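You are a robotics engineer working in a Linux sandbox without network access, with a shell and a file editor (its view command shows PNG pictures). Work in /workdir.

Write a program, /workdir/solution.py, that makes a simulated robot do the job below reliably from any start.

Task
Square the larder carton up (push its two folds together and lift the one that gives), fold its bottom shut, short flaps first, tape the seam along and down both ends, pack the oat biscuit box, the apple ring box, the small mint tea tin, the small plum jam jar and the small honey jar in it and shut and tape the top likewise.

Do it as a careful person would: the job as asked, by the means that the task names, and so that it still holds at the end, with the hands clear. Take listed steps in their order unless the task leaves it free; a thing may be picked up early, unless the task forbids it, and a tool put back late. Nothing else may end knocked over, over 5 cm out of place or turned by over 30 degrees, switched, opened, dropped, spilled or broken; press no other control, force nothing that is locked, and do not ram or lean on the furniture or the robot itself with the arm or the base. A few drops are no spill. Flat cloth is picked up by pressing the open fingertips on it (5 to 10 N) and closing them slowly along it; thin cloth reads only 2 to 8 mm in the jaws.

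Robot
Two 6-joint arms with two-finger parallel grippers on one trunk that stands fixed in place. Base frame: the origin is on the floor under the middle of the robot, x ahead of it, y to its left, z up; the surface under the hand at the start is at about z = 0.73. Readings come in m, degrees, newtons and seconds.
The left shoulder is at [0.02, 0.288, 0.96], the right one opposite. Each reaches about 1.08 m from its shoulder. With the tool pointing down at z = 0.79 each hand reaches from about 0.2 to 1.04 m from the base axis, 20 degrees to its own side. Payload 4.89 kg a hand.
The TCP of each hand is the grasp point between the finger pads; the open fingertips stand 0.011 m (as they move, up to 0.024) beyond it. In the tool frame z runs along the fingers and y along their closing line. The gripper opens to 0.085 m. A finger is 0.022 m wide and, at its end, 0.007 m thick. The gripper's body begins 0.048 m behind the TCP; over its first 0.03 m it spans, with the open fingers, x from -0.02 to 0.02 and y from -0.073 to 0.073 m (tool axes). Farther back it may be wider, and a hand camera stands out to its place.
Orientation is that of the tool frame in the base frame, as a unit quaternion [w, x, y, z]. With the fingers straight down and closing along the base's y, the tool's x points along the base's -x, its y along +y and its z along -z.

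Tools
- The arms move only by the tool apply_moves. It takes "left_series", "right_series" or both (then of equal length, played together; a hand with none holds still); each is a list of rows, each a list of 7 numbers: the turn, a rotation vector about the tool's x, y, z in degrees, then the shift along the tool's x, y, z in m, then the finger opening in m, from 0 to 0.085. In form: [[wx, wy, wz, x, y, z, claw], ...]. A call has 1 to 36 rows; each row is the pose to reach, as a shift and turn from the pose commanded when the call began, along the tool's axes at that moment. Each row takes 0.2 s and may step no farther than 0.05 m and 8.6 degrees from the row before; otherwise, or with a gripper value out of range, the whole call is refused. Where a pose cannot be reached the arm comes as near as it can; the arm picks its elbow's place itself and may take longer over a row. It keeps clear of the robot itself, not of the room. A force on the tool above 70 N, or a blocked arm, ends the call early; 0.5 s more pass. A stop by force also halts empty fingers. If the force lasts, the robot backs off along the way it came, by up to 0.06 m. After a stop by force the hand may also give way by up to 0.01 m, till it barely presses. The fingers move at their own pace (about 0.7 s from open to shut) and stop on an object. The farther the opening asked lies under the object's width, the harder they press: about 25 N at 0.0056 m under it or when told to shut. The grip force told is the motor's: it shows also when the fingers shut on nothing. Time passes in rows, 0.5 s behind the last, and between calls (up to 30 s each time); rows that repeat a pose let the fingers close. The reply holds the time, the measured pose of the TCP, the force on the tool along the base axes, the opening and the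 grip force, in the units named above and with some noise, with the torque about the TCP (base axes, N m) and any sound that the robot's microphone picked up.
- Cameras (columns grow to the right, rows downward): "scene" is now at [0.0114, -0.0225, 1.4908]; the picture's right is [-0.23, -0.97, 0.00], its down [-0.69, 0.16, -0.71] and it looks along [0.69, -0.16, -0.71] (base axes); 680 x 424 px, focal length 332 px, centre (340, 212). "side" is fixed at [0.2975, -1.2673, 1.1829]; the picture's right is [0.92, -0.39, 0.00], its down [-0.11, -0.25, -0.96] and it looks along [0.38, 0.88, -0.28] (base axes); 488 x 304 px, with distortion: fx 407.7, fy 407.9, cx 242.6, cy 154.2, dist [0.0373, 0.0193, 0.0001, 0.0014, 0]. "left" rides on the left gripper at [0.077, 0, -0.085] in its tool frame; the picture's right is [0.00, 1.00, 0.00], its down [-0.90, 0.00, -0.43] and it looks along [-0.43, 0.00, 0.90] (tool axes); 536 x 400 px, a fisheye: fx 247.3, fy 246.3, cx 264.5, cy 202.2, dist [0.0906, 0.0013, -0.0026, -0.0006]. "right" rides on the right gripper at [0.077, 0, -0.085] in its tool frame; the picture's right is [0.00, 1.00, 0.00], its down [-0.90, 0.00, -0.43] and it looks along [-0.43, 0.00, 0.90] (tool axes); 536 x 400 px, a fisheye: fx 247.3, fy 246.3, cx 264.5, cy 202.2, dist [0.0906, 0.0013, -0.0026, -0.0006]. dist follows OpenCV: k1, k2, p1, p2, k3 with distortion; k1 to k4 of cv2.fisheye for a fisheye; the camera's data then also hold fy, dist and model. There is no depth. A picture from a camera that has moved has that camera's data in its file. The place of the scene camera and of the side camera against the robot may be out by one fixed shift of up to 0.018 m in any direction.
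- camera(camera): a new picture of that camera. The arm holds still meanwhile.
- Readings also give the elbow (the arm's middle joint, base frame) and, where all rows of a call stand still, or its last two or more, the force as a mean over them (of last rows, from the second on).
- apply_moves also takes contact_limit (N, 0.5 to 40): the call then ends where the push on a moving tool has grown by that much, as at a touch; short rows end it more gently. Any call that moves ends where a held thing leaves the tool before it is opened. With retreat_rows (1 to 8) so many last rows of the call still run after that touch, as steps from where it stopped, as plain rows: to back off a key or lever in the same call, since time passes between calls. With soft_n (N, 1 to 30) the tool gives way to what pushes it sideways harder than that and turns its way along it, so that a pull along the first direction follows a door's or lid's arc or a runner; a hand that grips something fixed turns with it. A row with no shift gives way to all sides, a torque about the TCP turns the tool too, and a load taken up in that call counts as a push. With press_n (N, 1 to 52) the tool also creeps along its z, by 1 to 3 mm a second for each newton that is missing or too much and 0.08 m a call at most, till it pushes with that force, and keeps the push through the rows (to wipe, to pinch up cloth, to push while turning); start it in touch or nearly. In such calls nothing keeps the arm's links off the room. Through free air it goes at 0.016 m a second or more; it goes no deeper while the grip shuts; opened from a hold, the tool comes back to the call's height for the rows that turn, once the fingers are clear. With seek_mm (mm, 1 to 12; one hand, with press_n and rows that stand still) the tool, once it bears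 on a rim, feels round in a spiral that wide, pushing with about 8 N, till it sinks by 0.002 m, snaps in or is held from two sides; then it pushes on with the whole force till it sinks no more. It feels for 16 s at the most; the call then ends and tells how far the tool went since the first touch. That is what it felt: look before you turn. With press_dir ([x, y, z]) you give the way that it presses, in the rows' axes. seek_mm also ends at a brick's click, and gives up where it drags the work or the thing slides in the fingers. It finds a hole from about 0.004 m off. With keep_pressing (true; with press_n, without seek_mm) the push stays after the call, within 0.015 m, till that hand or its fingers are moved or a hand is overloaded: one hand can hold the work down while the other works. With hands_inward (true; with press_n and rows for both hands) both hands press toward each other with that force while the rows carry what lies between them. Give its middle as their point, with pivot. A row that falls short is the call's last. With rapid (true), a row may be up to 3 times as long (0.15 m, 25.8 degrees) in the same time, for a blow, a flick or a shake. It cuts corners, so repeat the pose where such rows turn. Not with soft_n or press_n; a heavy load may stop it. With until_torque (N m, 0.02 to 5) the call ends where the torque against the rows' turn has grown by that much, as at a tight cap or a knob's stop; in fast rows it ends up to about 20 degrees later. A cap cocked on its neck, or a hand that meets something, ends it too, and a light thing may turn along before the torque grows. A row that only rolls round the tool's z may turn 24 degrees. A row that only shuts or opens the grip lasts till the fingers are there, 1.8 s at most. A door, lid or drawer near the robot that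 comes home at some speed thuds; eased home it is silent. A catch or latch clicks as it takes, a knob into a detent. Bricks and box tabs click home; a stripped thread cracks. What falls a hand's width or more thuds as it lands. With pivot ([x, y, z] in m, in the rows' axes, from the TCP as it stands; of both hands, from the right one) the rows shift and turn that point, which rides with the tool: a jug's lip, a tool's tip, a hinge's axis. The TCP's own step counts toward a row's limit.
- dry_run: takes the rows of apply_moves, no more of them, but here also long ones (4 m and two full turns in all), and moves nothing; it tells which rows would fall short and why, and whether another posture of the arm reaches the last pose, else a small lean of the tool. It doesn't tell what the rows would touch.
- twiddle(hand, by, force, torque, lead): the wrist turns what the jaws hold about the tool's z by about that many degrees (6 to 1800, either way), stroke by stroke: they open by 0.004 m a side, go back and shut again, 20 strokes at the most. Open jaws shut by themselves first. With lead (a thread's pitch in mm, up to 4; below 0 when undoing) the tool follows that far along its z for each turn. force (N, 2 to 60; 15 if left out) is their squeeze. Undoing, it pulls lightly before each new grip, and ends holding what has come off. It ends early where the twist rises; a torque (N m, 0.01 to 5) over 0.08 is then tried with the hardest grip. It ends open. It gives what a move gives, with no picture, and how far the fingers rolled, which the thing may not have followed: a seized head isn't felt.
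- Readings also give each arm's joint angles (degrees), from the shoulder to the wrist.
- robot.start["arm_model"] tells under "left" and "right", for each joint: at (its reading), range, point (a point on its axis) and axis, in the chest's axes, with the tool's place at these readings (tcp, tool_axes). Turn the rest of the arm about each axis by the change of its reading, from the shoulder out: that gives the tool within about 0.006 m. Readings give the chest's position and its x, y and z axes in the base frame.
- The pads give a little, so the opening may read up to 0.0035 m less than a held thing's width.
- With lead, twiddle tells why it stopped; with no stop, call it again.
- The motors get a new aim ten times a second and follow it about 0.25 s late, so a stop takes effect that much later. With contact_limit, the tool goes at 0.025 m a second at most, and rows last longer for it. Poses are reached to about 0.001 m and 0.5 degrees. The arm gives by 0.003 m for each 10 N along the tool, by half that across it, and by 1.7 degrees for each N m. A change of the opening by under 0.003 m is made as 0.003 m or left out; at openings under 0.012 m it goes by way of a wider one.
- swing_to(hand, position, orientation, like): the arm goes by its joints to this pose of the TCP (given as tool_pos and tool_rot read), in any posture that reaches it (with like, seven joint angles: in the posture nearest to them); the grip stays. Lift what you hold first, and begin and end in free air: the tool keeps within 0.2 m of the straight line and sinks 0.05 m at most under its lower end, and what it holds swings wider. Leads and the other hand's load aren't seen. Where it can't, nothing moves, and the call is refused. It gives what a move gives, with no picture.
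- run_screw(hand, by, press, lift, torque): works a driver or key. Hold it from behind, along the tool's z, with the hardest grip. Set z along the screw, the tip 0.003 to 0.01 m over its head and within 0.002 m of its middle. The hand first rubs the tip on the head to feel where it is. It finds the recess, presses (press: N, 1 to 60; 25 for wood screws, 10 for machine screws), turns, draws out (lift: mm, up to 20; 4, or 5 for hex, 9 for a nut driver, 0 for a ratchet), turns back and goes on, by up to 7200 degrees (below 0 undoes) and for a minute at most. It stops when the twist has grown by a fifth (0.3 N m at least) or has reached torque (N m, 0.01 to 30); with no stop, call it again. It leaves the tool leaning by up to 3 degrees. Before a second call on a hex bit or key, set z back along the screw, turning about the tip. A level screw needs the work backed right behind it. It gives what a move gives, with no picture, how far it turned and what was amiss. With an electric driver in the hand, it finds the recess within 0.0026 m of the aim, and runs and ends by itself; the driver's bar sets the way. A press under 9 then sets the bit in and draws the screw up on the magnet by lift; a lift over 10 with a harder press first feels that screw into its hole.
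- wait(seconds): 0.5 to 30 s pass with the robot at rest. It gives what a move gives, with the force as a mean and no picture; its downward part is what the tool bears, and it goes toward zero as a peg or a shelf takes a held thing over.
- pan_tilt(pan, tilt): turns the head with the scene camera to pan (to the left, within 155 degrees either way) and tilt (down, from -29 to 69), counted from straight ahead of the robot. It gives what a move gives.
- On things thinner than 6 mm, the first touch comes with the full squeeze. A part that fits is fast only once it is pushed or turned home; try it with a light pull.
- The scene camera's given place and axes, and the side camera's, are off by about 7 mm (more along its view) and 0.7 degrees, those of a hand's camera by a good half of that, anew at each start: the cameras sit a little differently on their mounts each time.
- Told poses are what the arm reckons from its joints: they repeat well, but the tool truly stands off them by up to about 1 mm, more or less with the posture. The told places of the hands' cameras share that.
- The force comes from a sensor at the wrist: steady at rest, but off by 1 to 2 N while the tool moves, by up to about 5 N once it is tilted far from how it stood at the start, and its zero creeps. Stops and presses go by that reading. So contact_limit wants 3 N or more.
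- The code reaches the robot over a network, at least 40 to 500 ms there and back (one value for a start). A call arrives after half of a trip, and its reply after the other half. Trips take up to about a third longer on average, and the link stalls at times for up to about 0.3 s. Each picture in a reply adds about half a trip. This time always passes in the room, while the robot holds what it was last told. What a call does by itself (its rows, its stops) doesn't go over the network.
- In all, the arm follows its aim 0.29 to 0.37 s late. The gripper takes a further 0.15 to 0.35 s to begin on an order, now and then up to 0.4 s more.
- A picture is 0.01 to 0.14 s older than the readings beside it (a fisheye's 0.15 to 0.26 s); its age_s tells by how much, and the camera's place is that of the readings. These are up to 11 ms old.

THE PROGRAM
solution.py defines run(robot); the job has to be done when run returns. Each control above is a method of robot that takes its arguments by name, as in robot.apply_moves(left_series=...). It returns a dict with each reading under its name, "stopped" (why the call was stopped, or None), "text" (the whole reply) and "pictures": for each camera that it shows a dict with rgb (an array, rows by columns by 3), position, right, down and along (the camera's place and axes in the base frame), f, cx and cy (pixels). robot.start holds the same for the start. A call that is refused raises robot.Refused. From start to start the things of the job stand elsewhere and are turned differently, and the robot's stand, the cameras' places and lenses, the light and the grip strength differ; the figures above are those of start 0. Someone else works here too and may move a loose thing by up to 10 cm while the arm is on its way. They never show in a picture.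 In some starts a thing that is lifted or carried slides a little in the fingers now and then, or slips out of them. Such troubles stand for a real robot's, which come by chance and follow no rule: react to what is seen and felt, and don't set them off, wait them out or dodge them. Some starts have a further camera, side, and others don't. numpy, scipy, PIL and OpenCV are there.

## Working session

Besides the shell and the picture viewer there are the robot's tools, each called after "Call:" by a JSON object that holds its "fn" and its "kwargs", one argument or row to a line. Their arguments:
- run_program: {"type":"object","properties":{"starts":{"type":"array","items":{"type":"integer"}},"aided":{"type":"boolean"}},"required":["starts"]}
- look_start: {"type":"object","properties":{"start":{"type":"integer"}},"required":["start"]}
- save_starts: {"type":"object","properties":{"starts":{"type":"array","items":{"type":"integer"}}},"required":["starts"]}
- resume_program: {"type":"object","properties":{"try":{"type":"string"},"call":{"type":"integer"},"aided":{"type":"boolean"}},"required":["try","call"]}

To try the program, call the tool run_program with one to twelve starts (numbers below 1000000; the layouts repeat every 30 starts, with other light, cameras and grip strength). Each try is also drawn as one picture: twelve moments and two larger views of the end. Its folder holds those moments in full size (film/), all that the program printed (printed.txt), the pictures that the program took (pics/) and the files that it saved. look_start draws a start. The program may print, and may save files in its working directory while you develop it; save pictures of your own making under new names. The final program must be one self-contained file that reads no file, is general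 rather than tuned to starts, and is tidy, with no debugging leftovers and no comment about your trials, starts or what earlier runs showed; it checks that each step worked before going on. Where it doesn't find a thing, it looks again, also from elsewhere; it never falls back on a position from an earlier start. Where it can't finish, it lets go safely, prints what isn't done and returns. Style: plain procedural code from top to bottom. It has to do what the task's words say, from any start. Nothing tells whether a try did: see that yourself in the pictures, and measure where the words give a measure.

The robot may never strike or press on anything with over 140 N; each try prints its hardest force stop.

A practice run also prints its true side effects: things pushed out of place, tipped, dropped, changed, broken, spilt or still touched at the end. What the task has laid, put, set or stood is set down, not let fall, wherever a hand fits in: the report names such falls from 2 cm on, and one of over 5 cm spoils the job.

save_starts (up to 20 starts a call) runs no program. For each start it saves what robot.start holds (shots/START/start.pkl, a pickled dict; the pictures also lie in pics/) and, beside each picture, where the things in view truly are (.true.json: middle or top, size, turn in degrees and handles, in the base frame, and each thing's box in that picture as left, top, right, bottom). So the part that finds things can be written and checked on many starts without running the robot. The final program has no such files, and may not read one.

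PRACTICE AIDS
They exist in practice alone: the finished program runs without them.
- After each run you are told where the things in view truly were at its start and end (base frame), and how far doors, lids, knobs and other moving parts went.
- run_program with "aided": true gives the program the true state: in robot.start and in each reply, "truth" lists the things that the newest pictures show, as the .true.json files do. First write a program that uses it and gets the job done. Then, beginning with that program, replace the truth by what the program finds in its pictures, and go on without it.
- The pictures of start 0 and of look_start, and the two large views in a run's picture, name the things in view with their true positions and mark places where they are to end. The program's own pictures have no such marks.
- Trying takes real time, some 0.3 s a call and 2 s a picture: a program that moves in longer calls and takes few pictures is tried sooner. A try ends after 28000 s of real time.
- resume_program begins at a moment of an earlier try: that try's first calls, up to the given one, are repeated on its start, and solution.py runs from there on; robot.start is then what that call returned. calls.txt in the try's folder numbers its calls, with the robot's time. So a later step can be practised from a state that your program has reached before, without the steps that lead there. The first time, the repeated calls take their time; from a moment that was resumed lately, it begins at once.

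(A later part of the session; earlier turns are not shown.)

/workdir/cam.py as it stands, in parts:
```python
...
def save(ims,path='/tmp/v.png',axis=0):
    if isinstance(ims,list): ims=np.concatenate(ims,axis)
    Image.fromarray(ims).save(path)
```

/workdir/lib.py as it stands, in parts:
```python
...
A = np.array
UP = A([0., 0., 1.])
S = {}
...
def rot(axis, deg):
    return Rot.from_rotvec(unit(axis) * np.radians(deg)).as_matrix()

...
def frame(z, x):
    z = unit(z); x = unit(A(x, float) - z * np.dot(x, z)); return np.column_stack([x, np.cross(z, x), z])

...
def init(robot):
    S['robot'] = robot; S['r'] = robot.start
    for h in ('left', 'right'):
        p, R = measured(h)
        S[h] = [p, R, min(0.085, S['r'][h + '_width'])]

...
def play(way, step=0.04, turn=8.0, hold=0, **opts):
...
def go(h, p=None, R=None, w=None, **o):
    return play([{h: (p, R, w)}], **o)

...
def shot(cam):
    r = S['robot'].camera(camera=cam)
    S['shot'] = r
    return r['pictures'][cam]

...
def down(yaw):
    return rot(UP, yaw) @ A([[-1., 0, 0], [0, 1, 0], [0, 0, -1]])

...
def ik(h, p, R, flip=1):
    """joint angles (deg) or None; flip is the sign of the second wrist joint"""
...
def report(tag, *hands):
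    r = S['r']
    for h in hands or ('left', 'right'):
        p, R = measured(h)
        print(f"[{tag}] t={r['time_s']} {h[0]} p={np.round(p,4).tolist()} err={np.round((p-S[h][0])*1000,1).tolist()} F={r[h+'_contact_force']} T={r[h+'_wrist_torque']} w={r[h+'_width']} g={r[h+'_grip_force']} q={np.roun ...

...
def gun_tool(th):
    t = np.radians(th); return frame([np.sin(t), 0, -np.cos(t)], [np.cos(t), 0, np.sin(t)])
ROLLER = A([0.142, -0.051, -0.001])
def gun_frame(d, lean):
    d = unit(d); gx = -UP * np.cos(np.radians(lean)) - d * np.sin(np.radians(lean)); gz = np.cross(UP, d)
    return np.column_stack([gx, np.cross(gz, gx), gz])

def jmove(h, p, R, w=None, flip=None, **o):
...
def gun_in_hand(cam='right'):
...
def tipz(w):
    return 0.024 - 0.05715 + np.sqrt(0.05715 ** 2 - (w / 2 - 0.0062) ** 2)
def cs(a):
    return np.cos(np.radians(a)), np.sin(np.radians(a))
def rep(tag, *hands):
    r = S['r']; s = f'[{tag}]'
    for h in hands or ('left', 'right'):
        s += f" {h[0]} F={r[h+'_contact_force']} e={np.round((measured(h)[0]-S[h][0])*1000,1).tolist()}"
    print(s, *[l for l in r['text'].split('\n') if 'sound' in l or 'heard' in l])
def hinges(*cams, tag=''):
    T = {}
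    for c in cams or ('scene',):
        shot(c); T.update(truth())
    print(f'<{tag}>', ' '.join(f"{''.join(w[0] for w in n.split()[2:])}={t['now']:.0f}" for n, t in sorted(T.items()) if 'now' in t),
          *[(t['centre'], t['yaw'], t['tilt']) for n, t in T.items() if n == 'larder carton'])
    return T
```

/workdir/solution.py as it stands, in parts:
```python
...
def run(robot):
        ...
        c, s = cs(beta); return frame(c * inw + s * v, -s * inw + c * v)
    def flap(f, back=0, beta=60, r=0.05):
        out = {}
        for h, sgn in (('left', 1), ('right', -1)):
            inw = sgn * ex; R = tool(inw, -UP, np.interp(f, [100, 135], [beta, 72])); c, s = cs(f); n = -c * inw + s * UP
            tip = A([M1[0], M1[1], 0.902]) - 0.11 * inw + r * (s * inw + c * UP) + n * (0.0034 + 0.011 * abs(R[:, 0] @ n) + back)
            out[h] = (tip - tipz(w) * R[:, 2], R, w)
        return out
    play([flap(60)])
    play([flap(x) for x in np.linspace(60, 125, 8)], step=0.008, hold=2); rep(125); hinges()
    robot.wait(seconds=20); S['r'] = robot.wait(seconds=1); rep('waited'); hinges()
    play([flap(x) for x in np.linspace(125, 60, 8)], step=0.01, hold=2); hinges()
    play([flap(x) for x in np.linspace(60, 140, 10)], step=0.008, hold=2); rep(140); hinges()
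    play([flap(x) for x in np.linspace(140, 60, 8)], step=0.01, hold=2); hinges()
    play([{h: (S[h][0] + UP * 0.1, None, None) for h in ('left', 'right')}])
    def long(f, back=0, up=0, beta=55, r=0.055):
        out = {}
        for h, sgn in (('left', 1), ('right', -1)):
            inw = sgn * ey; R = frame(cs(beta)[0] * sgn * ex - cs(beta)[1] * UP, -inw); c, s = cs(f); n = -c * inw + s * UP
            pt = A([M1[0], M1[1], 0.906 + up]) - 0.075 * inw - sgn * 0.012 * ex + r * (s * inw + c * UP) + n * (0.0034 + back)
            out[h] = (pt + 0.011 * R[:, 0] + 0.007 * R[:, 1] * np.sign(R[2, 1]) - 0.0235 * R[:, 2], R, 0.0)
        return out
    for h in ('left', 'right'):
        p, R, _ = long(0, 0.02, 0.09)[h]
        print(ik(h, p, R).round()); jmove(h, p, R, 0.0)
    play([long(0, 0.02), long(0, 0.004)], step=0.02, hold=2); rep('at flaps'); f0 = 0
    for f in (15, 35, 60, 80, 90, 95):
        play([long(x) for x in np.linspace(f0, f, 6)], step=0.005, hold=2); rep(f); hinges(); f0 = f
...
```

View /tmp/v.png

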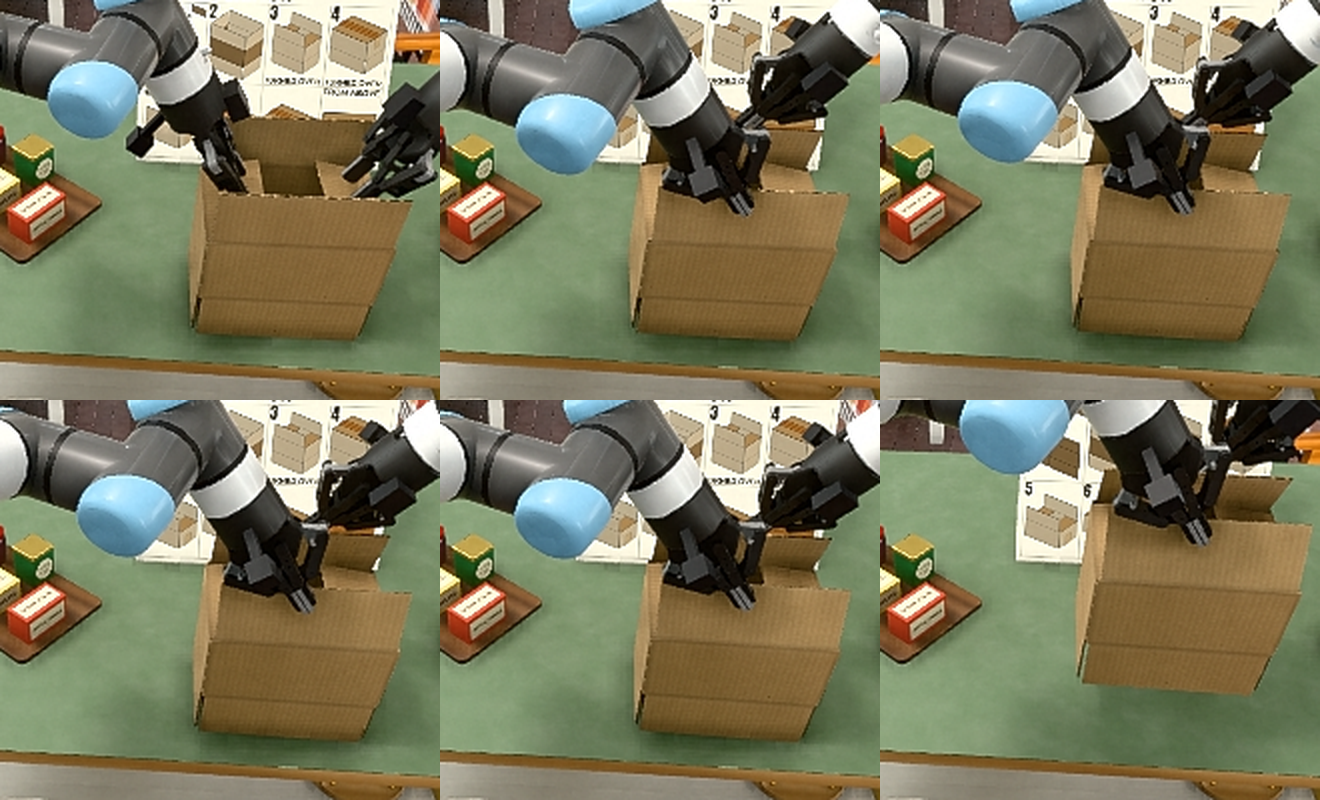

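```bash
cd /workdir; cp solution.py exp_long.py
python3 - <<'E'
s=open('solution.py').read()
i=s.index("    play([flap(60)])")
s=s[:i]+'''    play([flap(x) for x in np.linspace(60, 125, 8)], step=0.008, hold=2)
    for n in (1, 2, 4):
        for _ in range(n): S['r'] = robot.wait(seconds=30)
        rep('waited')
        play([flap(x) for x in np.linspace(125, 60, 8)], step=0.01, hold=2); hinges()
        play([flap(x) for x in np.linspace(60, 125, 8)], step=0.01, hold=2); rep(125)
    for _ in range(4):
        play([flap(x) for x in [*np.linspace(125, 70, 6), *np.linspace(70, 125, 6)]], step=0.02)
    play([flap(x) for x in np.linspace(125, 60, 8)], step=0.01, hold=2); hinges()
    robot.wait(seconds=30); hinges()
'''
open('solution.py','w').write(s)
E
```

```text
(no output)
```

Call:
{"fn": "resume_program", "kwargs": {
  "try": "024_start6",
  "call": 78,
  "aided": true
}}

```text
start 6: the program ran to its end; ended at 445 s after 25 calls; force stops 0; side effects: none; picture: runs/025_start6/film.png
truly, at the start (base frame, m): larder carton middle [0.74, -0.135, 0.732], turned -90.0 degrees; oat biscuit box middle [0.851, 0.246, 0.761], turned 142.0 degrees; larder carton inside top [0.695, -0.135, 0.808], turned -90.0 degrees; apple ring box middle [0.813, 0.161, 0.765], turned 142.0 degrees; small mint tea tin middle [0.933, 0.182, 0.774], turned 142.0 degrees; small plum jam jar middle [0.977, 0.261, 0.771], turned 142.0 degrees; small honey jar middle [0.901, 0.32, 0.771], turned 142.0 degrees; larder carton back bottom flap middle [0.651, -0.285, 0.741], turned to 0.0 degrees (shut 90.0, open 0.0); larder carton right bottom flap middle [0.655, -0.32, 0.734], turned to -0.0 degrees (shut 90.0, open 0.0); larder carton front bottom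 flap middle [0.651, -0.135, 0.732], turned to 0.0 degrees (shut 90.0, open 0.0); larder carton left bottom flap middle [0.655, -0.1, 0.738], turned to 0.0 degrees (shut 90.0, open 0.0); larder carton back wall middle [0.74, -0.285, 0.741], turned to 178.0 degrees (shut 90.0, open 0.0); larder carton left wall middle [0.74, -0.1, 0.738], turned to 2.0 degrees (shut 90.0, open 0.0); larder carton back top flap middle [0.829, -0.285, 0.741], turned to 0.0 degrees (shut 90.0, open 0.0); larder carton front top flap middle [0.829, -0.135, 0.732], turned to 0.0 degrees (shut 90.0, open 0.0); larder carton left top flap middle [0.825, -0.1, 0.738], turned to 0.0 degrees (shut 90.0, open 0.0)
truly, at the end (base frame, m): larder carton middle [0.624, -0.188, 0.856], turned -89.0 degrees; oat biscuit box middle [0.851, 0.246, 0.761], turned 142.0 degrees; larder carton inside top [0.701, -0.187, 0.901], turned -89.0 degrees; apple ring box middle [0.813, 0.161, 0.765], turned 142.0 degrees; small mint tea tin middle [0.933, 0.182, 0.774], turned 142.0 degrees; small plum jam jar middle [0.977, 0.261, 0.771], turned 142.0 degrees; small honey jar middle [0.901, 0.32, 0.771], turned 142.0 degrees; larder carton left bottom flap middle [0.699, -0.113, 0.914], turned to 73.1 degrees (shut 90.0, open 0.0); larder carton right bottom flap middle [0.702, -0.264, 0.914], turned to 73.1 degrees (shut 90.0, open 0.0); larder carton left wall middle [0.699, -0.077, 0.856], turned to 88.9 degrees (shut 90.0, open 0.0); larder carton right wall middle [0.702, -0.301, 0.856], turned to 88.9 degrees (shut 90.0, open 0.0); larder carton front bottom flap middle [0.624, -0.188, 0.945], turned to 0.8 degrees (shut 90.0, open 0.0); larder carton back bottom flap middle [0.779, -0.189, 0.945],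 turned to -1.8 degrees (shut 90.0, open 0.0); larder carton back wall middle [0.778, -0.189, 0.856], turned to 91.1 degrees (shut 90.0, open 0.0); larder carton left top flap middle [0.699, -0.077, 0.772], turned to -0.0 degrees (shut 90.0, open 0.0); larder carton right top flap middle [0.702, -0.301, 0.772], turned to 0.0 degrees (shut 90.0, open 0.0)
truly, parts that move: larder carton back bottom flap turns from 90 (shut) to 0 (open) degrees: 0 at the start, -1.8 to 0 on the way, -1.8 at the end; larder carton right bottom flap turns from 90 (shut) to 0 (open) degrees: -0 at the start, -0 to 121.7 on the way, 73.1 at the end; larder carton front bottom flap turns from 90 (shut) to 0 (open) degrees: 0 at the start, 0 to 0.9 on the way, 0.8 at the end; larder carton left bottom flap turns from 90 (shut) to 0 (open) degrees: 0 at the start, 0 to 121.5 on the way, 73.1 at the end; larder carton back wall turns from 90 (shut) to 0 (open) degrees: 178 at the start, 90.3 to 178 on the way, 91.1 at the end; larder carton left wall turns from 90 (shut) to 0 (open) degrees: 2 at the start, 2 to 89.7 on the way, 88.9 at the end; larder carton back top flap turns from 90 (shut) to 0 (open) degrees: 0 at the start, 0 to 0 on the way, 0 at the end; larder carton front top flap turns from 90 (shut) to 0 (open) degrees: 0 at the start, 0 to 0 on the way, 0 at the end
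[waited] l F=[0.9, 0.3, 3.5] e=[-0.2, -0.1, 1.8] r F=[0.2, -0.2, 3.7] e=[-0.3, -0.7, 1.2]
<> bbf=-2 bw=91 fbf=1 lbf=73 ltf=-0 lw=89 rbf=73 rtf=0 rw=89 ([0.624, -0.189, 0.856], -90.0, 90)
[125] l F=[1.3, -0.3, 3.8] e=[-0.5, -0.2, 1.3] r F=[-0.3, -0.2, 4.4] e=[-0.2, -0.8, 1.2]
[waited] l F=[0.9, -0.2, 3.8] e=[-0.6, -0.3, 1.2] r F=[-0.5, 0.1, 4.1] e=[-0.2, -0.7, 1.2]
<> bbf=-2 bw=91 fbf=1 lbf=73 ltf=-0 lw=89 rbf=73 rtf=0 rw=89 ([0.624, -0.189, 0.856], -90.0, 90)
[125] l F=[1.2, -0.2, 3.5] e=[-0.1, 0.2, 1.7] r F=[-0.7, -0.4, 3.9] e=[-0.1, -0.7, 1.3]
[waited] l F=[0.9, -0.4, 3.7] e=[-0.4, 0.0, 1.6] r F=[-0.5, 0.4, 3.5] e=[0.0, -0.5, 1.2]
<> bbf=-2 bw=91 fbf=1 lbf=73 ltf=-0 lw=89 rbf=73 rtf=0 rw=89 ([0.624, -0.189, 0.856], -89.0, 90)
[125] l F=[0.8, -0.4, 4.0] e=[-0.1, 0.0, 2.0] r F=[0.4, -0.2, 3.7] e=[-0.1, -0.8, 1.2]
<> bbf=-2 bw=91 fbf=1 lbf=73 ltf=-0 lw=89 rbf=73 rtf=0 rw=89 ([0.624, -0.188, 0.856], -89.0, 90)
<> bbf=-2 bw=91 fbf=1 lbf=73 ltf=-0 lw=89 rbf=73 rtf=0 rw=89 ([0.624, -0.188, 0.856], -89.0, 90)
```

```bash
cd /workdir
cat > solution.py <<'E'
import sys, os
sys.path.insert(0, '/workdir')
from lib import *

def force(h): return A(S['r'][h + '_contact_force'])
def run(robot):
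    init(robot)
    C = rot(UP, -90); ex, ey = C[:, 0], C[:, 1]
    M = A([0.701, -0.189, 0.9065]); W = lambda x, y, z: M + C @ A([x, y, z])
    play([{h: (S[h][0] + UP * 0.12, None, None) for h in ('left', 'right')}])
    go('left', S['left'][0] - 0.1 * ex, w=0)
    D = down(0)
    jmove('right', W(0, -0.03, 0.12), D, 0.085)
    go('right', W(0, -0.03, -0.008 + 0.011), step=0.012, hold=2); rep('H'); hinges(); shot('right')
    def edge(f, side, up=0, beta=55, x=-0.085):
        inw = -side * ey; R = frame(cs(beta)[0] * ex - cs(beta)[1] * UP, -ey); c, s = cs(f)
        P = min(16, 5.3 / max(s, 0.01))
        pt = W(x, side * (0.075 - 0.075 * s + 0.0017 * c), 0.075 * c + 0.0034 * s - P * 0.00036 + up)
        return {'left': (pt + 0.007 * R[:, 1] * np.sign(R[2, 1]) - 0.0235 * R[:, 2], R, 0.0)}
    p, R, _ = edge(0, 1, 0.05)['left']; jmove('left', p - 0.03 * ex, R, 0)
    play([edge(0, 1, 0.02), edge(0, 1, 0.008)], step=0.01); play([edge(0, 1)], step=0.002, hold=2); rep('on edge'); hinges(); f0 = 0
    for f in (8, 20, 35, 52):
        play([edge(x, 1) for x in np.linspace(f0, f, 6)], step=0.004, hold=2); rep(f); hinges(); f0 = f
    go('right', W(0.0, -0.035, 0.13), step=0.02); go('right', W(0.15, -0.1, 0.2)); hinges()
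    play([edge(x, 1) for x in np.linspace(f0, 91, 10)], step=0.005, hold=8); rep(90); hinges()
    play([edge(x, 1) for x in np.linspace(90, 45, 6)] + [edge(45, 1, 0.06)], step=0.012); hinges()
    play([edge(0, -1, 0.04), edge(0, -1, 0.008)], step=0.02); play([edge(0, -1)], step=0.002, hold=2); rep('on edge'); f0 = 0
    for f in (8, 25, 55, 91):
        play([edge(x, -1) for x in np.linspace(f0, f, 8)], step=0.004, hold=2); rep(f); hinges(); f0 = f
    play([edge(x, -1) for x in np.linspace(90, 45, 6)] + [edge(45, -1, 0.06)], step=0.012); hinges()
E
```

```text
(no output)
```

Call:
{"fn": "resume_program", "kwargs": {
  "try": "024_start6",
  "call": 78,
  "aided": true
}}

```text
start 6: the program ran to its end; ended at 230 s after 37 calls; force stops 0; side effects: none; picture: runs/026_start6/film.png
truly, at the start (base frame, m): larder carton middle [0.74, -0.135, 0.732], turned -90.0 degrees; oat biscuit box middle [0.851, 0.246, 0.761], turned 142.0 degrees; larder carton inside top [0.695, -0.135, 0.808], turned -90.0 degrees; apple ring box middle [0.813, 0.161, 0.765], turned 142.0 degrees; small mint tea tin middle [0.933, 0.182, 0.774], turned 142.0 degrees; small plum jam jar middle [0.977, 0.261, 0.771], turned 142.0 degrees; small honey jar middle [0.901, 0.32, 0.771], turned 142.0 degrees; larder carton back bottom flap middle [0.651, -0.285, 0.741], turned to 0.0 degrees (shut 90.0, open 0.0); larder carton right bottom flap middle [0.655, -0.32, 0.734], turned to -0.0 degrees (shut 90.0, open 0.0); larder carton front bottom flap middle [0.651, -0.135, 0.732], turned to 0.0 degrees (shut 90.0, open 0.0); larder carton left bottom flap middle [0.655, -0.1, 0.738], turned to 0.0 degrees (shut 90.0, open 0.0); larder carton back wall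 middle [0.74, -0.285, 0.741], turned to 178.0 degrees (shut 90.0, open 0.0); larder carton left wall middle [0.74, -0.1, 0.738], turned to 2.0 degrees (shut 90.0, open 0.0); larder carton back top flap middle [0.829, -0.285, 0.741], turned to 0.0 degrees (shut 90.0, open 0.0); larder carton front top flap middle [0.829, -0.135, 0.732], turned to 0.0 degrees (shut 90.0, open 0.0); larder carton left top flap middle [0.825, -0.1, 0.738], turned to 0.0 degrees (shut 90.0, open 0.0)
truly, at the end (base frame, m): larder carton middle [0.627, -0.189, 0.856], turned -89.0 degrees; oat biscuit box middle [0.851, 0.246, 0.761], turned 142.0 degrees; apple ring box middle [0.813, 0.161, 0.765], turned 142.0 degrees; small mint tea tin middle [0.933, 0.182, 0.774], turned 142.0 degrees; small plum jam jar middle [0.977, 0.261, 0.771], turned 142.0 degrees; small honey jar middle [0.901, 0.32, 0.771], turned 142.0 degrees; larder carton left bottom flap middle [0.703, -0.114, 0.905], turned to 86.8 degrees (shut 90.0, open 0.0); larder carton front bottom flap middle [0.654, -0.188, 0.934], turned to 45.5 degrees (shut 90.0, open 0.0); larder carton back bottom flap middle [0.753, -0.188, 0.934], turned to 46.2 degrees (shut 90.0, open 0.0); larder carton left wall middle [0.703, -0.076, 0.856], turned to 89.7 degrees (shut 90.0, open 0.0); larder carton right bottom flap middle [0.705, -0.262, 0.905], turned to 86.8 degrees (shut 90.0, open 0.0); larder carton back wall middle [0.781, -0.188, 0.856], turned to 90.3 degrees (shut 90.0, open 0.0); larder carton left top flap middle [0.703, -0.076, 0.772], turned to -0.0 degrees (shut 90.0, open 0.0); larder carton right wall middle [0.705, -0.3, 0.856], turned to 89.7 degrees (shut 90.0, open 0.0); larder carton front top flap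 middle [0.628, -0.189, 0.768], turned to 1.5 degrees (shut 90.0, open 0.0); larder carton right top flap middle [0.705, -0.3, 0.772], turned to 0.0 degrees (shut 90.0, open 0.0)
truly, parts that move: larder carton back bottom flap turns from 90 (shut) to 0 (open) degrees: 0 at the start, -2.1 to 88.7 on the way, 46.2 at the end; larder carton right bottom flap turns from 90 (shut) to 0 (open) degrees: -0 at the start, -0 to 94.3 on the way, 86.8 at the end; larder carton front bottom flap turns from 90 (shut) to 0 (open) degrees: 0 at the start, 0 to 88.3 on the way, 45.5 at the end; larder carton left bottom flap turns from 90 (shut) to 0 (open) degrees: 0 at the start, 0 to 94.3 on the way, 86.8 at the end; larder carton back wall turns from 90 (shut) to 0 (open) degrees: 178 at the start, 90.2 to 178 on the way, 90.3 at the end; larder carton left wall turns from 90 (shut) to 0 (open) degrees: 2 at the start, 2 to 89.8 on the way, 89.7 at the end; larder carton back top flap turns from 90 (shut) to 0 (open) degrees: 0 at the start, 0 to 0 on the way, 0 at the end; larder carton front top flap turns from 90 (shut) to 0 (open) degrees: 0 at the start, -2.9 to 2.8 on the way, 1.5 at the end
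[H] l F=[0.4, -0.5, 0.8] e=[-0.9, -0.3, 0.4] r F=[0.1, 0.0, 2.8] e=[0.0, -0.1, 0.5]
<> bbf=-2 bw=90 fbf=1 ftf=1 lbf=94 ltf=-0 lw=90 rbf=94 rtf=0 rw=90 ([0.624, -0.189, 0.856], -90.0, 90)
[on edge] l F=[0.6, 0.0, 8.4] e=[0.1, -0.2, 5.0] r F=[0.6, 0.1, 1.8] e=[0.0, 0.0, 0.5]
<> bbf=-2 bw=90 fbf=1 ftf=1 lbf=94 ltf=-0 lw=90 rbf=94 rw=90 ([0.624, -0.189, 0.856], -90.0, 90)
[8] l F=[2.6, -2.7, 8.4] e=[0.7, -0.2, 5.0] r F=[-1.1, 0.2, 2.2] e=[-0.3, 0.0, 0.6]
<> bbf=5 bw=90 fbf=1 ftf=1 lbf=94 ltf=-0 lw=90 rbf=94 rw=90 ([0.624, -0.189, 0.856], -90.0, 90)
[20] l F=[3.7, 0.2, 9.7] e=[1.2, 0.3, 5.6] r F=[-1.2, -0.2, 2.2] e=[-0.3, 0.0, 0.5]
<> bbf=15 bw=91 fbf=1 ftf=3 lbf=94 ltf=-0 lw=89 rbf=94 rw=89 ([0.622, -0.189, 0.856], -89.0, 90)
[35] l F=[2.2, -1.0, 7.8] e=[1.0, -0.0, 4.9] r F=[-1.0, -0.2, 2.1] e=[-0.2, 0.0, 0.6]
<> bbf=29 bw=90 fbf=1 ftf=3 lbf=94 ltf=-0 lw=90 rbf=94 rw=90 ([0.622, -0.189, 0.856], -89.0, 90)
[52] l F=[-0.1, -0.2, 7.7] e=[-0.2, -0.2, 4.4] r F=[0.7, 0.1, 2.3] e=[0.0, 0.0, 0.6]
<> bbf=47 bw=90 fbf=1 ftf=2 lbf=94 ltf=-0 lw=90 rbf=94 rw=90 ([0.623, -0.189, 0.856], -89.0, 90)
<> bbf=48 bw=90 fbf=1 ftf=1 lbf=86 ltf=-0 lw=90 rbf=87 rw=90 ([0.624, -0.189, 0.856], -89.0, 90)
[90] l F=[-0.7, 0.3, 4.4] e=[0.1, -0.4, 2.0] r F=[0.0, 1.0, 0.6] e=[-1.3, 0.2, -0.5]
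<> bbf=89 bw=91 fbf=1 ftf=0 lbf=90 ltf=-0 lw=89 rbf=90 rw=89 ([0.627, -0.189, 0.856], -89.0, 90)
<> bbf=47 bw=90 fbf=1 ftf=0 lbf=86 ltf=-0 lw=90 rbf=87 rw=90 ([0.626, -0.188, 0.856], -89.0, 90)
[on edge] l F=[-0.3, 0.7, 9.2] e=[-0.4, -0.3, 4.8] r F=[0.0, 0.9, 0.8] e=[-1.4, 0.2, -0.4]
[8] l F=[-1.8, 0.5, 7.8] e=[-1.0, -0.2, 4.4] r F=[-0.2, 1.2, 0.5] e=[-1.4, 0.2, -0.4]
<> bbf=47 bw=90 fbf=7 ftf=-1 lbf=86 ltf=-0 lw=90 rbf=87 rw=90 ([0.628, -0.188, 0.856], -89.0, 90)
[25] l F=[-2.8, 0.2, 9.5] e=[-0.9, -0.4, 5.0] r F=[-0.1, 1.0, 0.5] e=[-1.5, 0.2, -0.4]
<> bbf=46 bw=90 fbf=19 ftf=-3 lbf=86 ltf=-0 lw=90 rbf=87 rw=90 ([0.634, -0.189, 0.856], -90.0, 90)
[55] l F=[-0.4, -0.2, 5.9] e=[-0.4, -0.2, 3.7] r F=[-0.1, 1.0, 0.4] e=[-1.3, 0.2, -0.4]
<> bbf=46 bw=90 fbf=51 ftf=-1 lbf=87 ltf=-0 lw=90 rbf=87 rw=90 ([0.63, -0.189, 0.856], -90.0, 90)
[91] l F=[1.0, 0.7, 4.6] e=[-0.0, -0.3, 2.8] r F=[-0.1, 1.2, 0.6] e=[-1.3, 0.2, -0.5]
<> bbf=46 bw=90 fbf=88 ftf=1 lbf=90 ltf=-0 lw=90 rbf=90 rw=90 ([0.628, -0.189, 0.856], -90.0, 90)
<> bbf=46 bw=90 fbf=46 ftf=2 lbf=87 ltf=-0 lw=90 rbf=87 rw=90 ([0.627, -0.189, 0.856], -89.0, 90)
```

```bash
cd /workdir; head -12 runs/026_start6/printed.txt | cut -c1-200
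```

```text
[H] l F=[0.4, -0.5, 0.8] e=[-0.9, -0.3, 0.4] r F=[0.1, 0.0, 2.8] e=[0.0, -0.1, 0.5]
<> bbf=-2 bw=90 fbf=1 ftf=1 lbf=94 ltf=-0 lw=90 rbf=94 rtf=0 rw=90 ([0.624, -0.189, 0.856], -90.0, 90)
[on edge] l F=[0.6, 0.0, 8.4] e=[0.1, -0.2, 5.0] r F=[0.6, 0.1, 1.8] e=[0.0, 0.0, 0.5]
<> bbf=-2 bw=90 fbf=1 ftf=1 lbf=94 ltf=-0 lw=90 rbf=94 rw=90 ([0.624, -0.189, 0.856], -90.0, 90)
[8] l F=[2.6, -2.7, 8.4] e=[0.7, -0.2, 5.0] r F=[-1.1, 0.2, 2.2] e=[-0.3, 0.0, 0.6]
<> bbf=5 bw=90 fbf=1 ftf=1 lbf=94 ltf=-0 lw=90 rbf=94 rw=90 ([0.624, -0.189, 0.856], -90.0, 90)
[20] l F=[3.7, 0.2, 9.7] e=[1.2, 0.3, 5.6] r F=[-1.2, -0.2, 2.2] e=[-0.3, 0.0, 0.5]
<> bbf=15 bw=91 fbf=1 ftf=3 lbf=94 ltf=-0 lw=89 rbf=94 rw=89 ([0.622, -0.189, 0.856], -89.0, 90)
[35] l F=[2.2, -1.0, 7.8] e=[1.0, -0.0, 4.9] r F=[-1.0, -0.2, 2.1] e=[-0.2, 0.0, 0.6]
<> bbf=29 bw=90 fbf=1 ftf=3 lbf=94 ltf=-0 lw=90 rbf=94 rw=90 ([0.622, -0.189, 0.856], -89.0, 90)
[52] l F=[-0.1, -0.2, 7.7] e=[-0.2, -0.2, 4.4] r F=[0.7, 0.1, 2.3] e=[0.0, 0.0, 0.6]
<> bbf=47 bw=90 fbf=1 ftf=2 lbf=94 ltf=-0 lw=90 rbf=94 rw=90 ([0.623, -0.189, 0.856], -89.0, 90)
```

```bash
cd /workdir; cp solution.py exp_edge.py
cat runs/012_start41/solution.py; echo ----; cat runs/015_start41/solution.py; ls runs/011_start11/pics runs/004_start11/pics runs/003_start11/pics | grep png | tr '\n' ' '
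```

```text
import sys, os
sys.path.insert(0, '/workdir')
from lib import *

def run(robot):
    init(robot)
    g = A([0.756, -0.663, 0.759]); G = rot(UP, -6)
    grip = A([-0.053, -0.017, -0.002]); Rg = gun_tool(42)
    p = g + G @ grip
    jmove('right', p + [0, 0, 0.15], G @ Rg)
    go('right', p + [0, 0, 0.06], w=0.045)
    go('right', p, step=0.01, hold=2)
    report('at', 'right')
    go('right', w=0.0, hold=5); report('grip', 'right')
    gun_in_hand()
    def tilted(a):
        G2 = G @ rot([0, 1, 0], a)
        z = 0.73 - (G2 @ (A([0.153, -0.051, -0.029]) - grip))[2]
        return A([p[0], p[1], z]), G2 @ Rg, 0
    for a0, a in ((0, 20), (20, 40), (40, 65)):
        play([{'right': tilted(b)} for b in np.linspace(a0, a, 11)[1:]], hold=2); report(a, 'right'); gun_in_hand()
    go('right', S['right'][0] + [0, 0, 0.1], step=0.01, hold=2); report('up', 'right'); gun_in_hand()
    def at(P, G2):
        return P + G2 @ (grip - ROLLER), G2 @ Rg
    G2 = gun_frame([0, 1, 0], 20)
    jmove('right', *at(A([0.74, -0.48, 0.82]), G2), hold=3); report('over', 'right')
    gun_in_hand()
    shot('scene'); shot('side')
----
import sys, os
sys.path.insert(0, '/workdir')
from lib import *

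def run(robot):
    init(robot); S['right'][2] = 0.0
    grip = A([-0.053, -0.017, -0.002]); Rg = gun_tool(42)
    def at(P, lean, d):
        G2 = gun_frame(d, lean)
        return P + G2 @ (grip - ROLLER), G2 @ Rg
    def rep(t):
        r = S['r']; print(t, r['right_contact_force'], r['right_wrist_torque'], r['right_width'], *[l for l in r['text'].split('\n') if 'sound' in l or 'heard' in l])
    go('left', A([0.5, 0.4, 1.1]))
    ey = A([0.9945, -0.1045, 0])
    for P, d, lean, depth in (([0.74, -0.48, 0], A([0, 1., 0]), 0, 0.010), ([0.74, -0.48, 0], A([0, 1., 0]), -10, 0.013), (A([0.791, -0.224, 0]) + 0.01 * ey, -ey, 20, 0.010)):
        P = A(P); P[2] = 0.775
        jmove('right', *at(P + [0, 0, 0.03], lean, d))
        go('right', *at(P, lean, d), hold=2); rep(f'--- {lean} {depth} {d}')
        P[2] = 0.7545 - depth
        go('right', *at(P, lean, d), step=0.003, hold=6); rep('press')
        for i in range(3):
            P = P + 0.02 * d
            go('right', *at(P, lean, d), step=0.005); rep('run')
        P[2] = 0.785
        go('right', *at(P, lean, d), step=0.005); rep('lift')
        shot('side'); gun_in_hand()
    jmove('right', *at(A([0.74, -0.48, 0.9]), 20, A([0, 1., 0]))); rep('away'); shot('scene')
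000_left.png 000_right.png 000_scene.png 000_side.png 002_right.png 016_right.png 021_right.png 026_right.png 031_right.png 000_left.png 000_right.png 000_scene.png 000_side.png 005_right.png 007_right.png 010_right.png 015_left.png 020_left.png 025_left.png 026_right.png 027_scene.png 000_left.png 000_right.png 000_scene.png 000_side.png 004_right.png 008_right.png 011_right.png 012_scene.png 015_right.png 016_scene.png 017_side.png 
```

```bash
cd /workdir; python3 - <<'E'
from PIL import Image
fs=['004_start11/pics/005_right','004_start11/pics/007_right','004_start11/pics/010_right','003_start11/pics/016_right','003_start11/pics/021_right','003_start11/pics/026_right']
W=Image.new('RGB',(536*3,800))
for i,f in enumerate(fs): W.paste(Image.open(f'runs/{f}.png'),(i%3*536,i//3*400))
W.save('/tmp/v.png')
E
```

```text
(no output)
```

View /tmp/v.png

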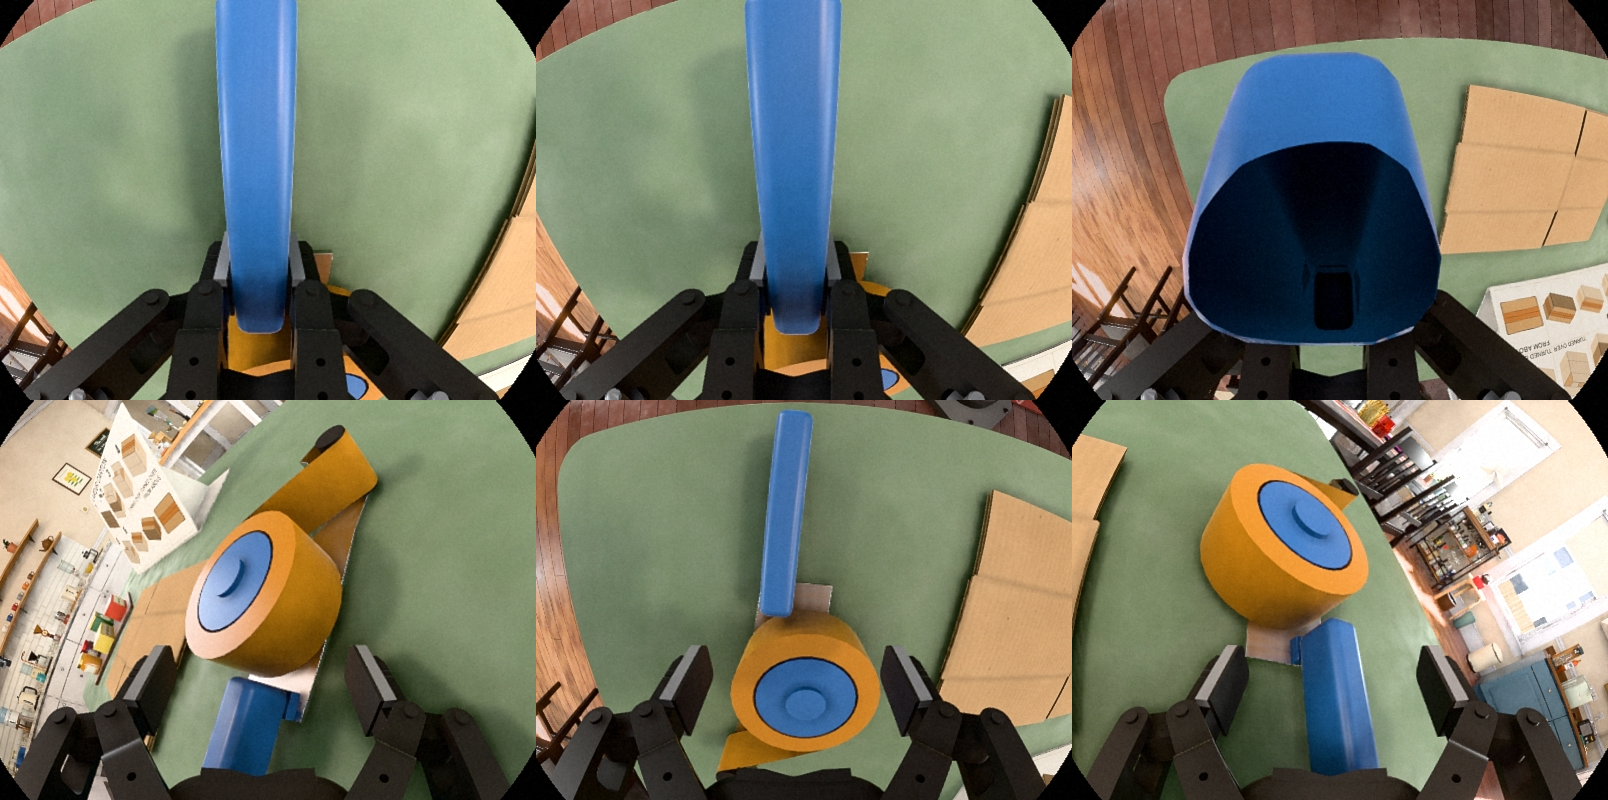

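```bash
cd /workdir; cat > solution.py <<'E'
import sys, os
sys.path.insert(0, '/workdir')
from lib import *

def force(h): return A(S['r'][h + '_contact_force'])
def run(robot):
    init(robot)
    C = rot(UP, -89.5); ex, ey = C[:, 0], C[:, 1]
    M = A([0.704, -0.188, 0.91]); W = lambda x, y, z: M + C @ A([x, y, z])
    w = 0.05; R = frame(cs(50)[0] * ex - cs(50)[1] * UP, UP)
    hold = lambda z: W(-0.07, 0, z) + 0.011 * R[:, 0] - tipz(w) * R[:, 2]
    go('left', S['left'][0] + 0.05 * UP)
    print(ik('left', hold(0), R).round())
    jmove('left', hold(0.09), R, w); go('left', hold(0.0), step=0.01, hold=2); rep('hold'); hinges()
    go('left', hold(-0.01), step=0.003, hold=2); rep('hold'); hinges(); shot('left')
    g = A([0.775, -0.535, 0.759]); G = rot(UP, 0)
    grip = A([-0.053, -0.017, -0.002]); Rg = gun_tool(42)
    p = g + G @ grip
    go('right', A([0.62, -0.55, 1.1]))
    jmove('right', p + [0, 0, 0.15], G @ Rg)
    go('right', p + [0, 0, 0.06], w=0.045)
    go('right', p, step=0.01, hold=2)
    go('right', w=0.0, hold=5); report('grip', 'right')
    def tilted(a):
        G2 = G @ rot([0, 1, 0], a)
        z = 0.73 - (G2 @ (A([0.153, -0.051, -0.029]) - grip))[2]
        return A([p[0], p[1], z]), G2 @ Rg, 0
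    play([{'right': tilted(b)} for b in np.linspace(0, 65, 25)[1:]], hold=2)
    go('right', S['right'][0] + [0, 0, 0.1], step=0.015, hold=2); gun_in_hand()
    def at(x, z, lean):
        G2 = gun_frame(-ex, lean)
        return W(x, 0, z) + G2 @ (grip - ROLLER), G2 @ Rg, 0
    jmove('right', *at(0.2, 0.0, 0))
    go('right', *at(0.14, -0.055, 0), hold=3); rep('near'); gun_in_hand(); shot('side')
    go('right', *at(0.105, -0.055, 0), step=0.003, hold=3); rep('press'); shot('side'); shot('right')
    go('right', *at(0.105, -0.012, 0), step=0.004, hold=2); rep('up'); hinges(); shot('side'); shot('right')
    play([{'right': at(0.105 + 0.005 * cs(a)[1], -0.012 + 0.018 * cs(a)[1], 0)} for a in (30, 60, 90)], step=0.003, hold=2); rep('edge')
    go('right', *at(0.09, 0.005, 10), step=0.004, hold=2); rep('top'); hinges()
    go('right', *at(0.03, 0.004, 10), step=0.004, hold=2); rep('top'); hinges(); shot('side'); shot('right'); shot('left')
E
```

```text
(no output)
```

Call:
{"fn": "resume_program", "kwargs": {
  "try": "026_start6",
  "call": 115,
  "aided": true
}}

```text
start 6: the program ran to its end; ended at 297 s after 34 calls; force stops 0; side effects: lp carton back bottom is still touched; lp carton front bottom is still touched; lp gun is still touched; picture: runs/027_start6/film.png
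truly, at the start (base frame, m): larder carton middle [0.74, -0.135, 0.732], turned -90.0 degrees; oat biscuit box middle [0.851, 0.246, 0.761], turned 142.0 degrees; larder carton inside top [0.695, -0.135, 0.808], turned -90.0 degrees; apple ring box middle [0.813, 0.161, 0.765], turned 142.0 degrees; small mint tea tin middle [0.933, 0.182, 0.774], turned 142.0 degrees; small plum jam jar middle [0.977, 0.261, 0.771], turned 142.0 degrees; small honey jar middle [0.901, 0.32, 0.771], turned 142.0 degrees; larder carton back bottom flap middle [0.651, -0.285, 0.741], turned to 0.0 degrees (shut 90.0, open 0.0); larder carton right bottom flap middle [0.655, -0.32, 0.734], turned to -0.0 degrees (shut 90.0, open 0.0); larder carton front bottom flap middle [0.651, -0.135, 0.732], turned to 0.0 degrees (shut 90.0, open 0.0); larder carton left bottom flap middle [0.655, -0.1, 0.738], turned to 0.0 degrees (shut 90.0, open 0.0); larder carton back wall middle [0.74, -0.285, 0.741], turned to 178.0 degrees (shut 90.0, open 0.0); larder carton left wall middle [0.74, -0.1, 0.738], turned to 2.0 degrees (shut 90.0, open 0.0); larder carton back top flap middle [0.829, -0.285, 0.741], turned to 0.0 degrees (shut 90.0, open 0.0); larder carton front top flap middle [0.829, -0.135, 0.732], turned to 0.0 degrees (shut 90.0, open 0.0); larder carton left top flap middle [0.825, -0.1, 0.738], turned to 0.0 degrees (shut 90.0, open 0.0)
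truly, at the end (base frame, m): larder carton middle [0.627, -0.188, 0.856], turned -90.0 degrees; oat biscuit box middle [0.851, 0.246, 0.761], turned 142.0 degrees; larder carton inside top [0.704, -0.187, 0.901], turned -90.0 degrees; apple ring box middle [0.813, 0.161, 0.765], turned 142.0 degrees; small mint tea tin middle [0.933, 0.182, 0.774], turned 142.0 degrees; small plum jam jar middle [0.977, 0.261, 0.771], turned 142.0 degrees; small honey jar middle [0.901, 0.32, 0.771], turned 142.0 degrees; larder carton left bottom flap middle [0.704, -0.113, 0.903], turned to 90.0 degrees (shut 90.0, open 0.0); blue tape gun middle [0.704, -0.245, 1.069], turned -92.0 degrees; larder carton left wall middle [0.704, -0.075, 0.856], turned to 90.0 degrees (shut 90.0, open 0.0); larder carton back bottom flap middle [0.743, -0.187, 0.907], turned to 90.3 degrees (shut 90.0, open 0.0); larder carton front bottom flap middle [0.666, -0.187, 0.907], turned to 90.3 degrees (shut 90.0, open 0.0); larder carton back wall middle [0.781, -0.187, 0.856], turned to 90.0 degrees (shut 90.0, open 0.0); larder carton right bottom flap middle [0.705, -0.261, 0.903], turned to 90.0 degrees (shut 90.0, open 0.0); larder carton left top flap middle [0.704, -0.075, 0.772], turned to -0.0 degrees (shut 90.0, open 0.0); larder carton front top flap middle [0.628, -0.188, 0.768], turned to 0.8 degrees (shut 90.0, open 0.0)
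truly, parts that move: larder carton back bottom flap turns from 90 (shut) to 0 (open) degrees: 0 at the start, -2.1 to 90.3 on the way, 90.3 at the end; larder carton right bottom flap turns from 90 (shut) to 0 (open) degrees: -0 at the start, -0 to 94.3 on the way, 90 at the end; larder carton front bottom flap turns from 90 (shut) to 0 (open) degrees: 0 at the start, 0 to 90.3 on the way, 90.3 at the end; larder carton left bottom flap turns from 90 (shut) to 0 (open) degrees: 0 at the start, 0 to 94.3 on the way, 90 at the end; larder carton back wall turns from 90 (shut) to 0 (open) degrees: 178 at the start, 90 to 178 on the way, 90 at the end; larder carton left wall turns from 90 (shut) to 0 (open) degrees: 2 at the start, 2 to 90 on the way, 90 at the end; larder carton back top flap turns from 90 (shut) to 0 (open) degrees: 0 at the start, 0 to 1.8 on the way, 1.8 at the end; larder carton front top flap turns from 90 (shut) to 0 (open) degrees: 0 at the start, -2.9 to 2.8 on the way, 0.8 at the end
[ 20.  43.  75. 134.  53. 116.]
[hold] l F=[-0.1, -0.1, 9.0] e=[-0.2, -0.2, 4.6] r F=[-0.3, 1.0, 0.5] e=[-0.2, 0.0, 0.1]
<> bbf=83 bw=90 fbf=83 ftf=2 lbf=89 ltf=-0 lw=90 rbf=89 rw=90 ([0.627, -0.189, 0.856], -90.0, 90)
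[hold] l F=[-0.2, 0.0, 15.2] e=[0.5, -0.5, 7.5] r F=[-0.3, 0.9, 0.5] e=[-0.4, 0.1, 0.2]
<> bbf=90 bw=90 fbf=90 ftf=1 lbf=90 ltf=-0 lw=90 rbf=90 rw=90 ([0.627, -0.189, 0.856], -90.0, 90)
[grip] t=256.8 r p=[0.7218, -0.5522, 0.7569] err=[-0.2, -0.2, -0.1] F=[1.0, 0.9, -1.7] T=[-0.18, 0.08, -0.06] w=0.0221 g=42.3 q=[-30, 47, 117, 201, 71, 157]
gun in hand: theta 41.0 grip [-53.1 -17.5  -1.5] dy -17.0
[near] l F=[0.4, -0.3, 15.4] e=[0.8, -0.5, 7.5] r F=[-0.1, 1.0, -6.7] e=[0.3, -0.3, 0.3]
gun in hand: theta 42.0 grip [-52.3 -17.8  -0.9] dy -18.2
[press] l F=[-0.2, 3.0, 15.3] e=[0.8, 0.5, 7.3] r F=[1.4, -9.0, -6.0] e=[0.4, -4.1, 0.6]
[up] l F=[-0.4, 5.6, 15.9] e=[0.9, 1.7, 7.4] r F=[0.6, -7.8, -8.2] e=[-0.3, -3.6, -0.8] heard: rip, rip
<> bbf=90 bw=90 fbf=90 ftf=1 lbf=90 ltf=-0 lw=90 rbf=90 ([0.627, -0.187, 0.857], -90.0, 90)
[edge] l F=[0.5, 2.3, 15.3] e=[1.0, 0.4, 7.6] r F=[0.6, -0.2, -6.1] e=[0.0, -0.2, 0.1] heard: rip
[top] l F=[0.9, 1.9, 15.3] e=[0.9, 0.4, 7.6] r F=[-0.2, -0.3, 1.8] e=[-0.6, -0.1, 4.3]
<> bbf=90 bw=90 fbf=90 ftf=1 lbf=90 ltf=-0 lw=90 rbf=90 ([0.627, -0.188, 0.856], -90.0, 90)
[top] l F=[0.9, 2.2, 14.9] e=[0.9, 0.4, 7.6] r F=[0.6, -0.9, 3.3] e=[-0.5, -0.5, 5.3] heard: rip, rip, rip
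<> bbf=90 bw=90 fbf=90 ftf=1 lbf=90 ltf=-0 lw=90 rbf=90 ([0.627, -0.188, 0.856], -90.0, 90)
```

```bash
cd /workdir; head -6 runs/027_start6/printed.txt | cut -c1-200; ls runs/027_start6/pics | grep png | tr '\n' ' '
```

```text
[ 20.  43.  75. 134.  53. 116.]
[hold] l F=[-0.1, -0.1, 9.0] e=[-0.2, -0.2, 4.6] r F=[-0.3, 1.0, 0.5] e=[-0.2, 0.0, 0.1]
<> bbf=83 bw=90 fbf=83 ftf=2 lbf=89 ltf=-0 lw=90 rbf=89 rw=90 ([0.627, -0.189, 0.856], -90.0, 90)
[hold] l F=[-0.2, 0.0, 15.2] e=[0.5, -0.5, 7.5] r F=[-0.3, 0.9, 0.5] e=[-0.4, 0.1, 0.2]
<> bbf=90 bw=90 fbf=90 ftf=1 lbf=90 ltf=-0 lw=90 rbf=90 rw=90 ([0.627, -0.189, 0.856], -90.0, 90)
[grip] t=256.8 r p=[0.7218, -0.5522, 0.7569] err=[-0.2, -0.2, -0.1] F=[1.0, 0.9, -1.7] T=[-0.18, 0.08, -0.06] w=0.0221 g=42.3 q=[-30, 47, 117, 201, 71, 157]
147_scene.png 151_scene.png 153_scene.png 154_left.png 163_right.png 167_right.png 168_side.png 170_side.png 171_right.png 173_scene.png 174_side.png 175_right.png 178_scene.png 180_scene.png 181_side.png 182_right.png 183_left.png 
```

```bash
cd /workdir; python3 - <<'E'
from PIL import Image
r='runs/027_start6/pics/'
W=Image.new('RGB',(536*3,800))
for i,f in enumerate(['175_right','182_right','183_left']): W.paste(Image.open(r+f+'.png'),(i*536,0))
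W.paste(Image.open(r+'174_side.png').crop((80,30,348,230)).resize((536,400),Image.LANCZOS),(0,400))
W.paste(Image.open(r+'181_side.png').crop((80,30,348,230)).resize((536,400),Image.LANCZOS),(536,400))
W.paste(Image.open(r+'180_scene.png').crop((280,80,548,280)).resize((536,400),Image.LANCZOS),(1072,400))
W.save('/tmp/v.png')
E
```

```text
(no output)
```

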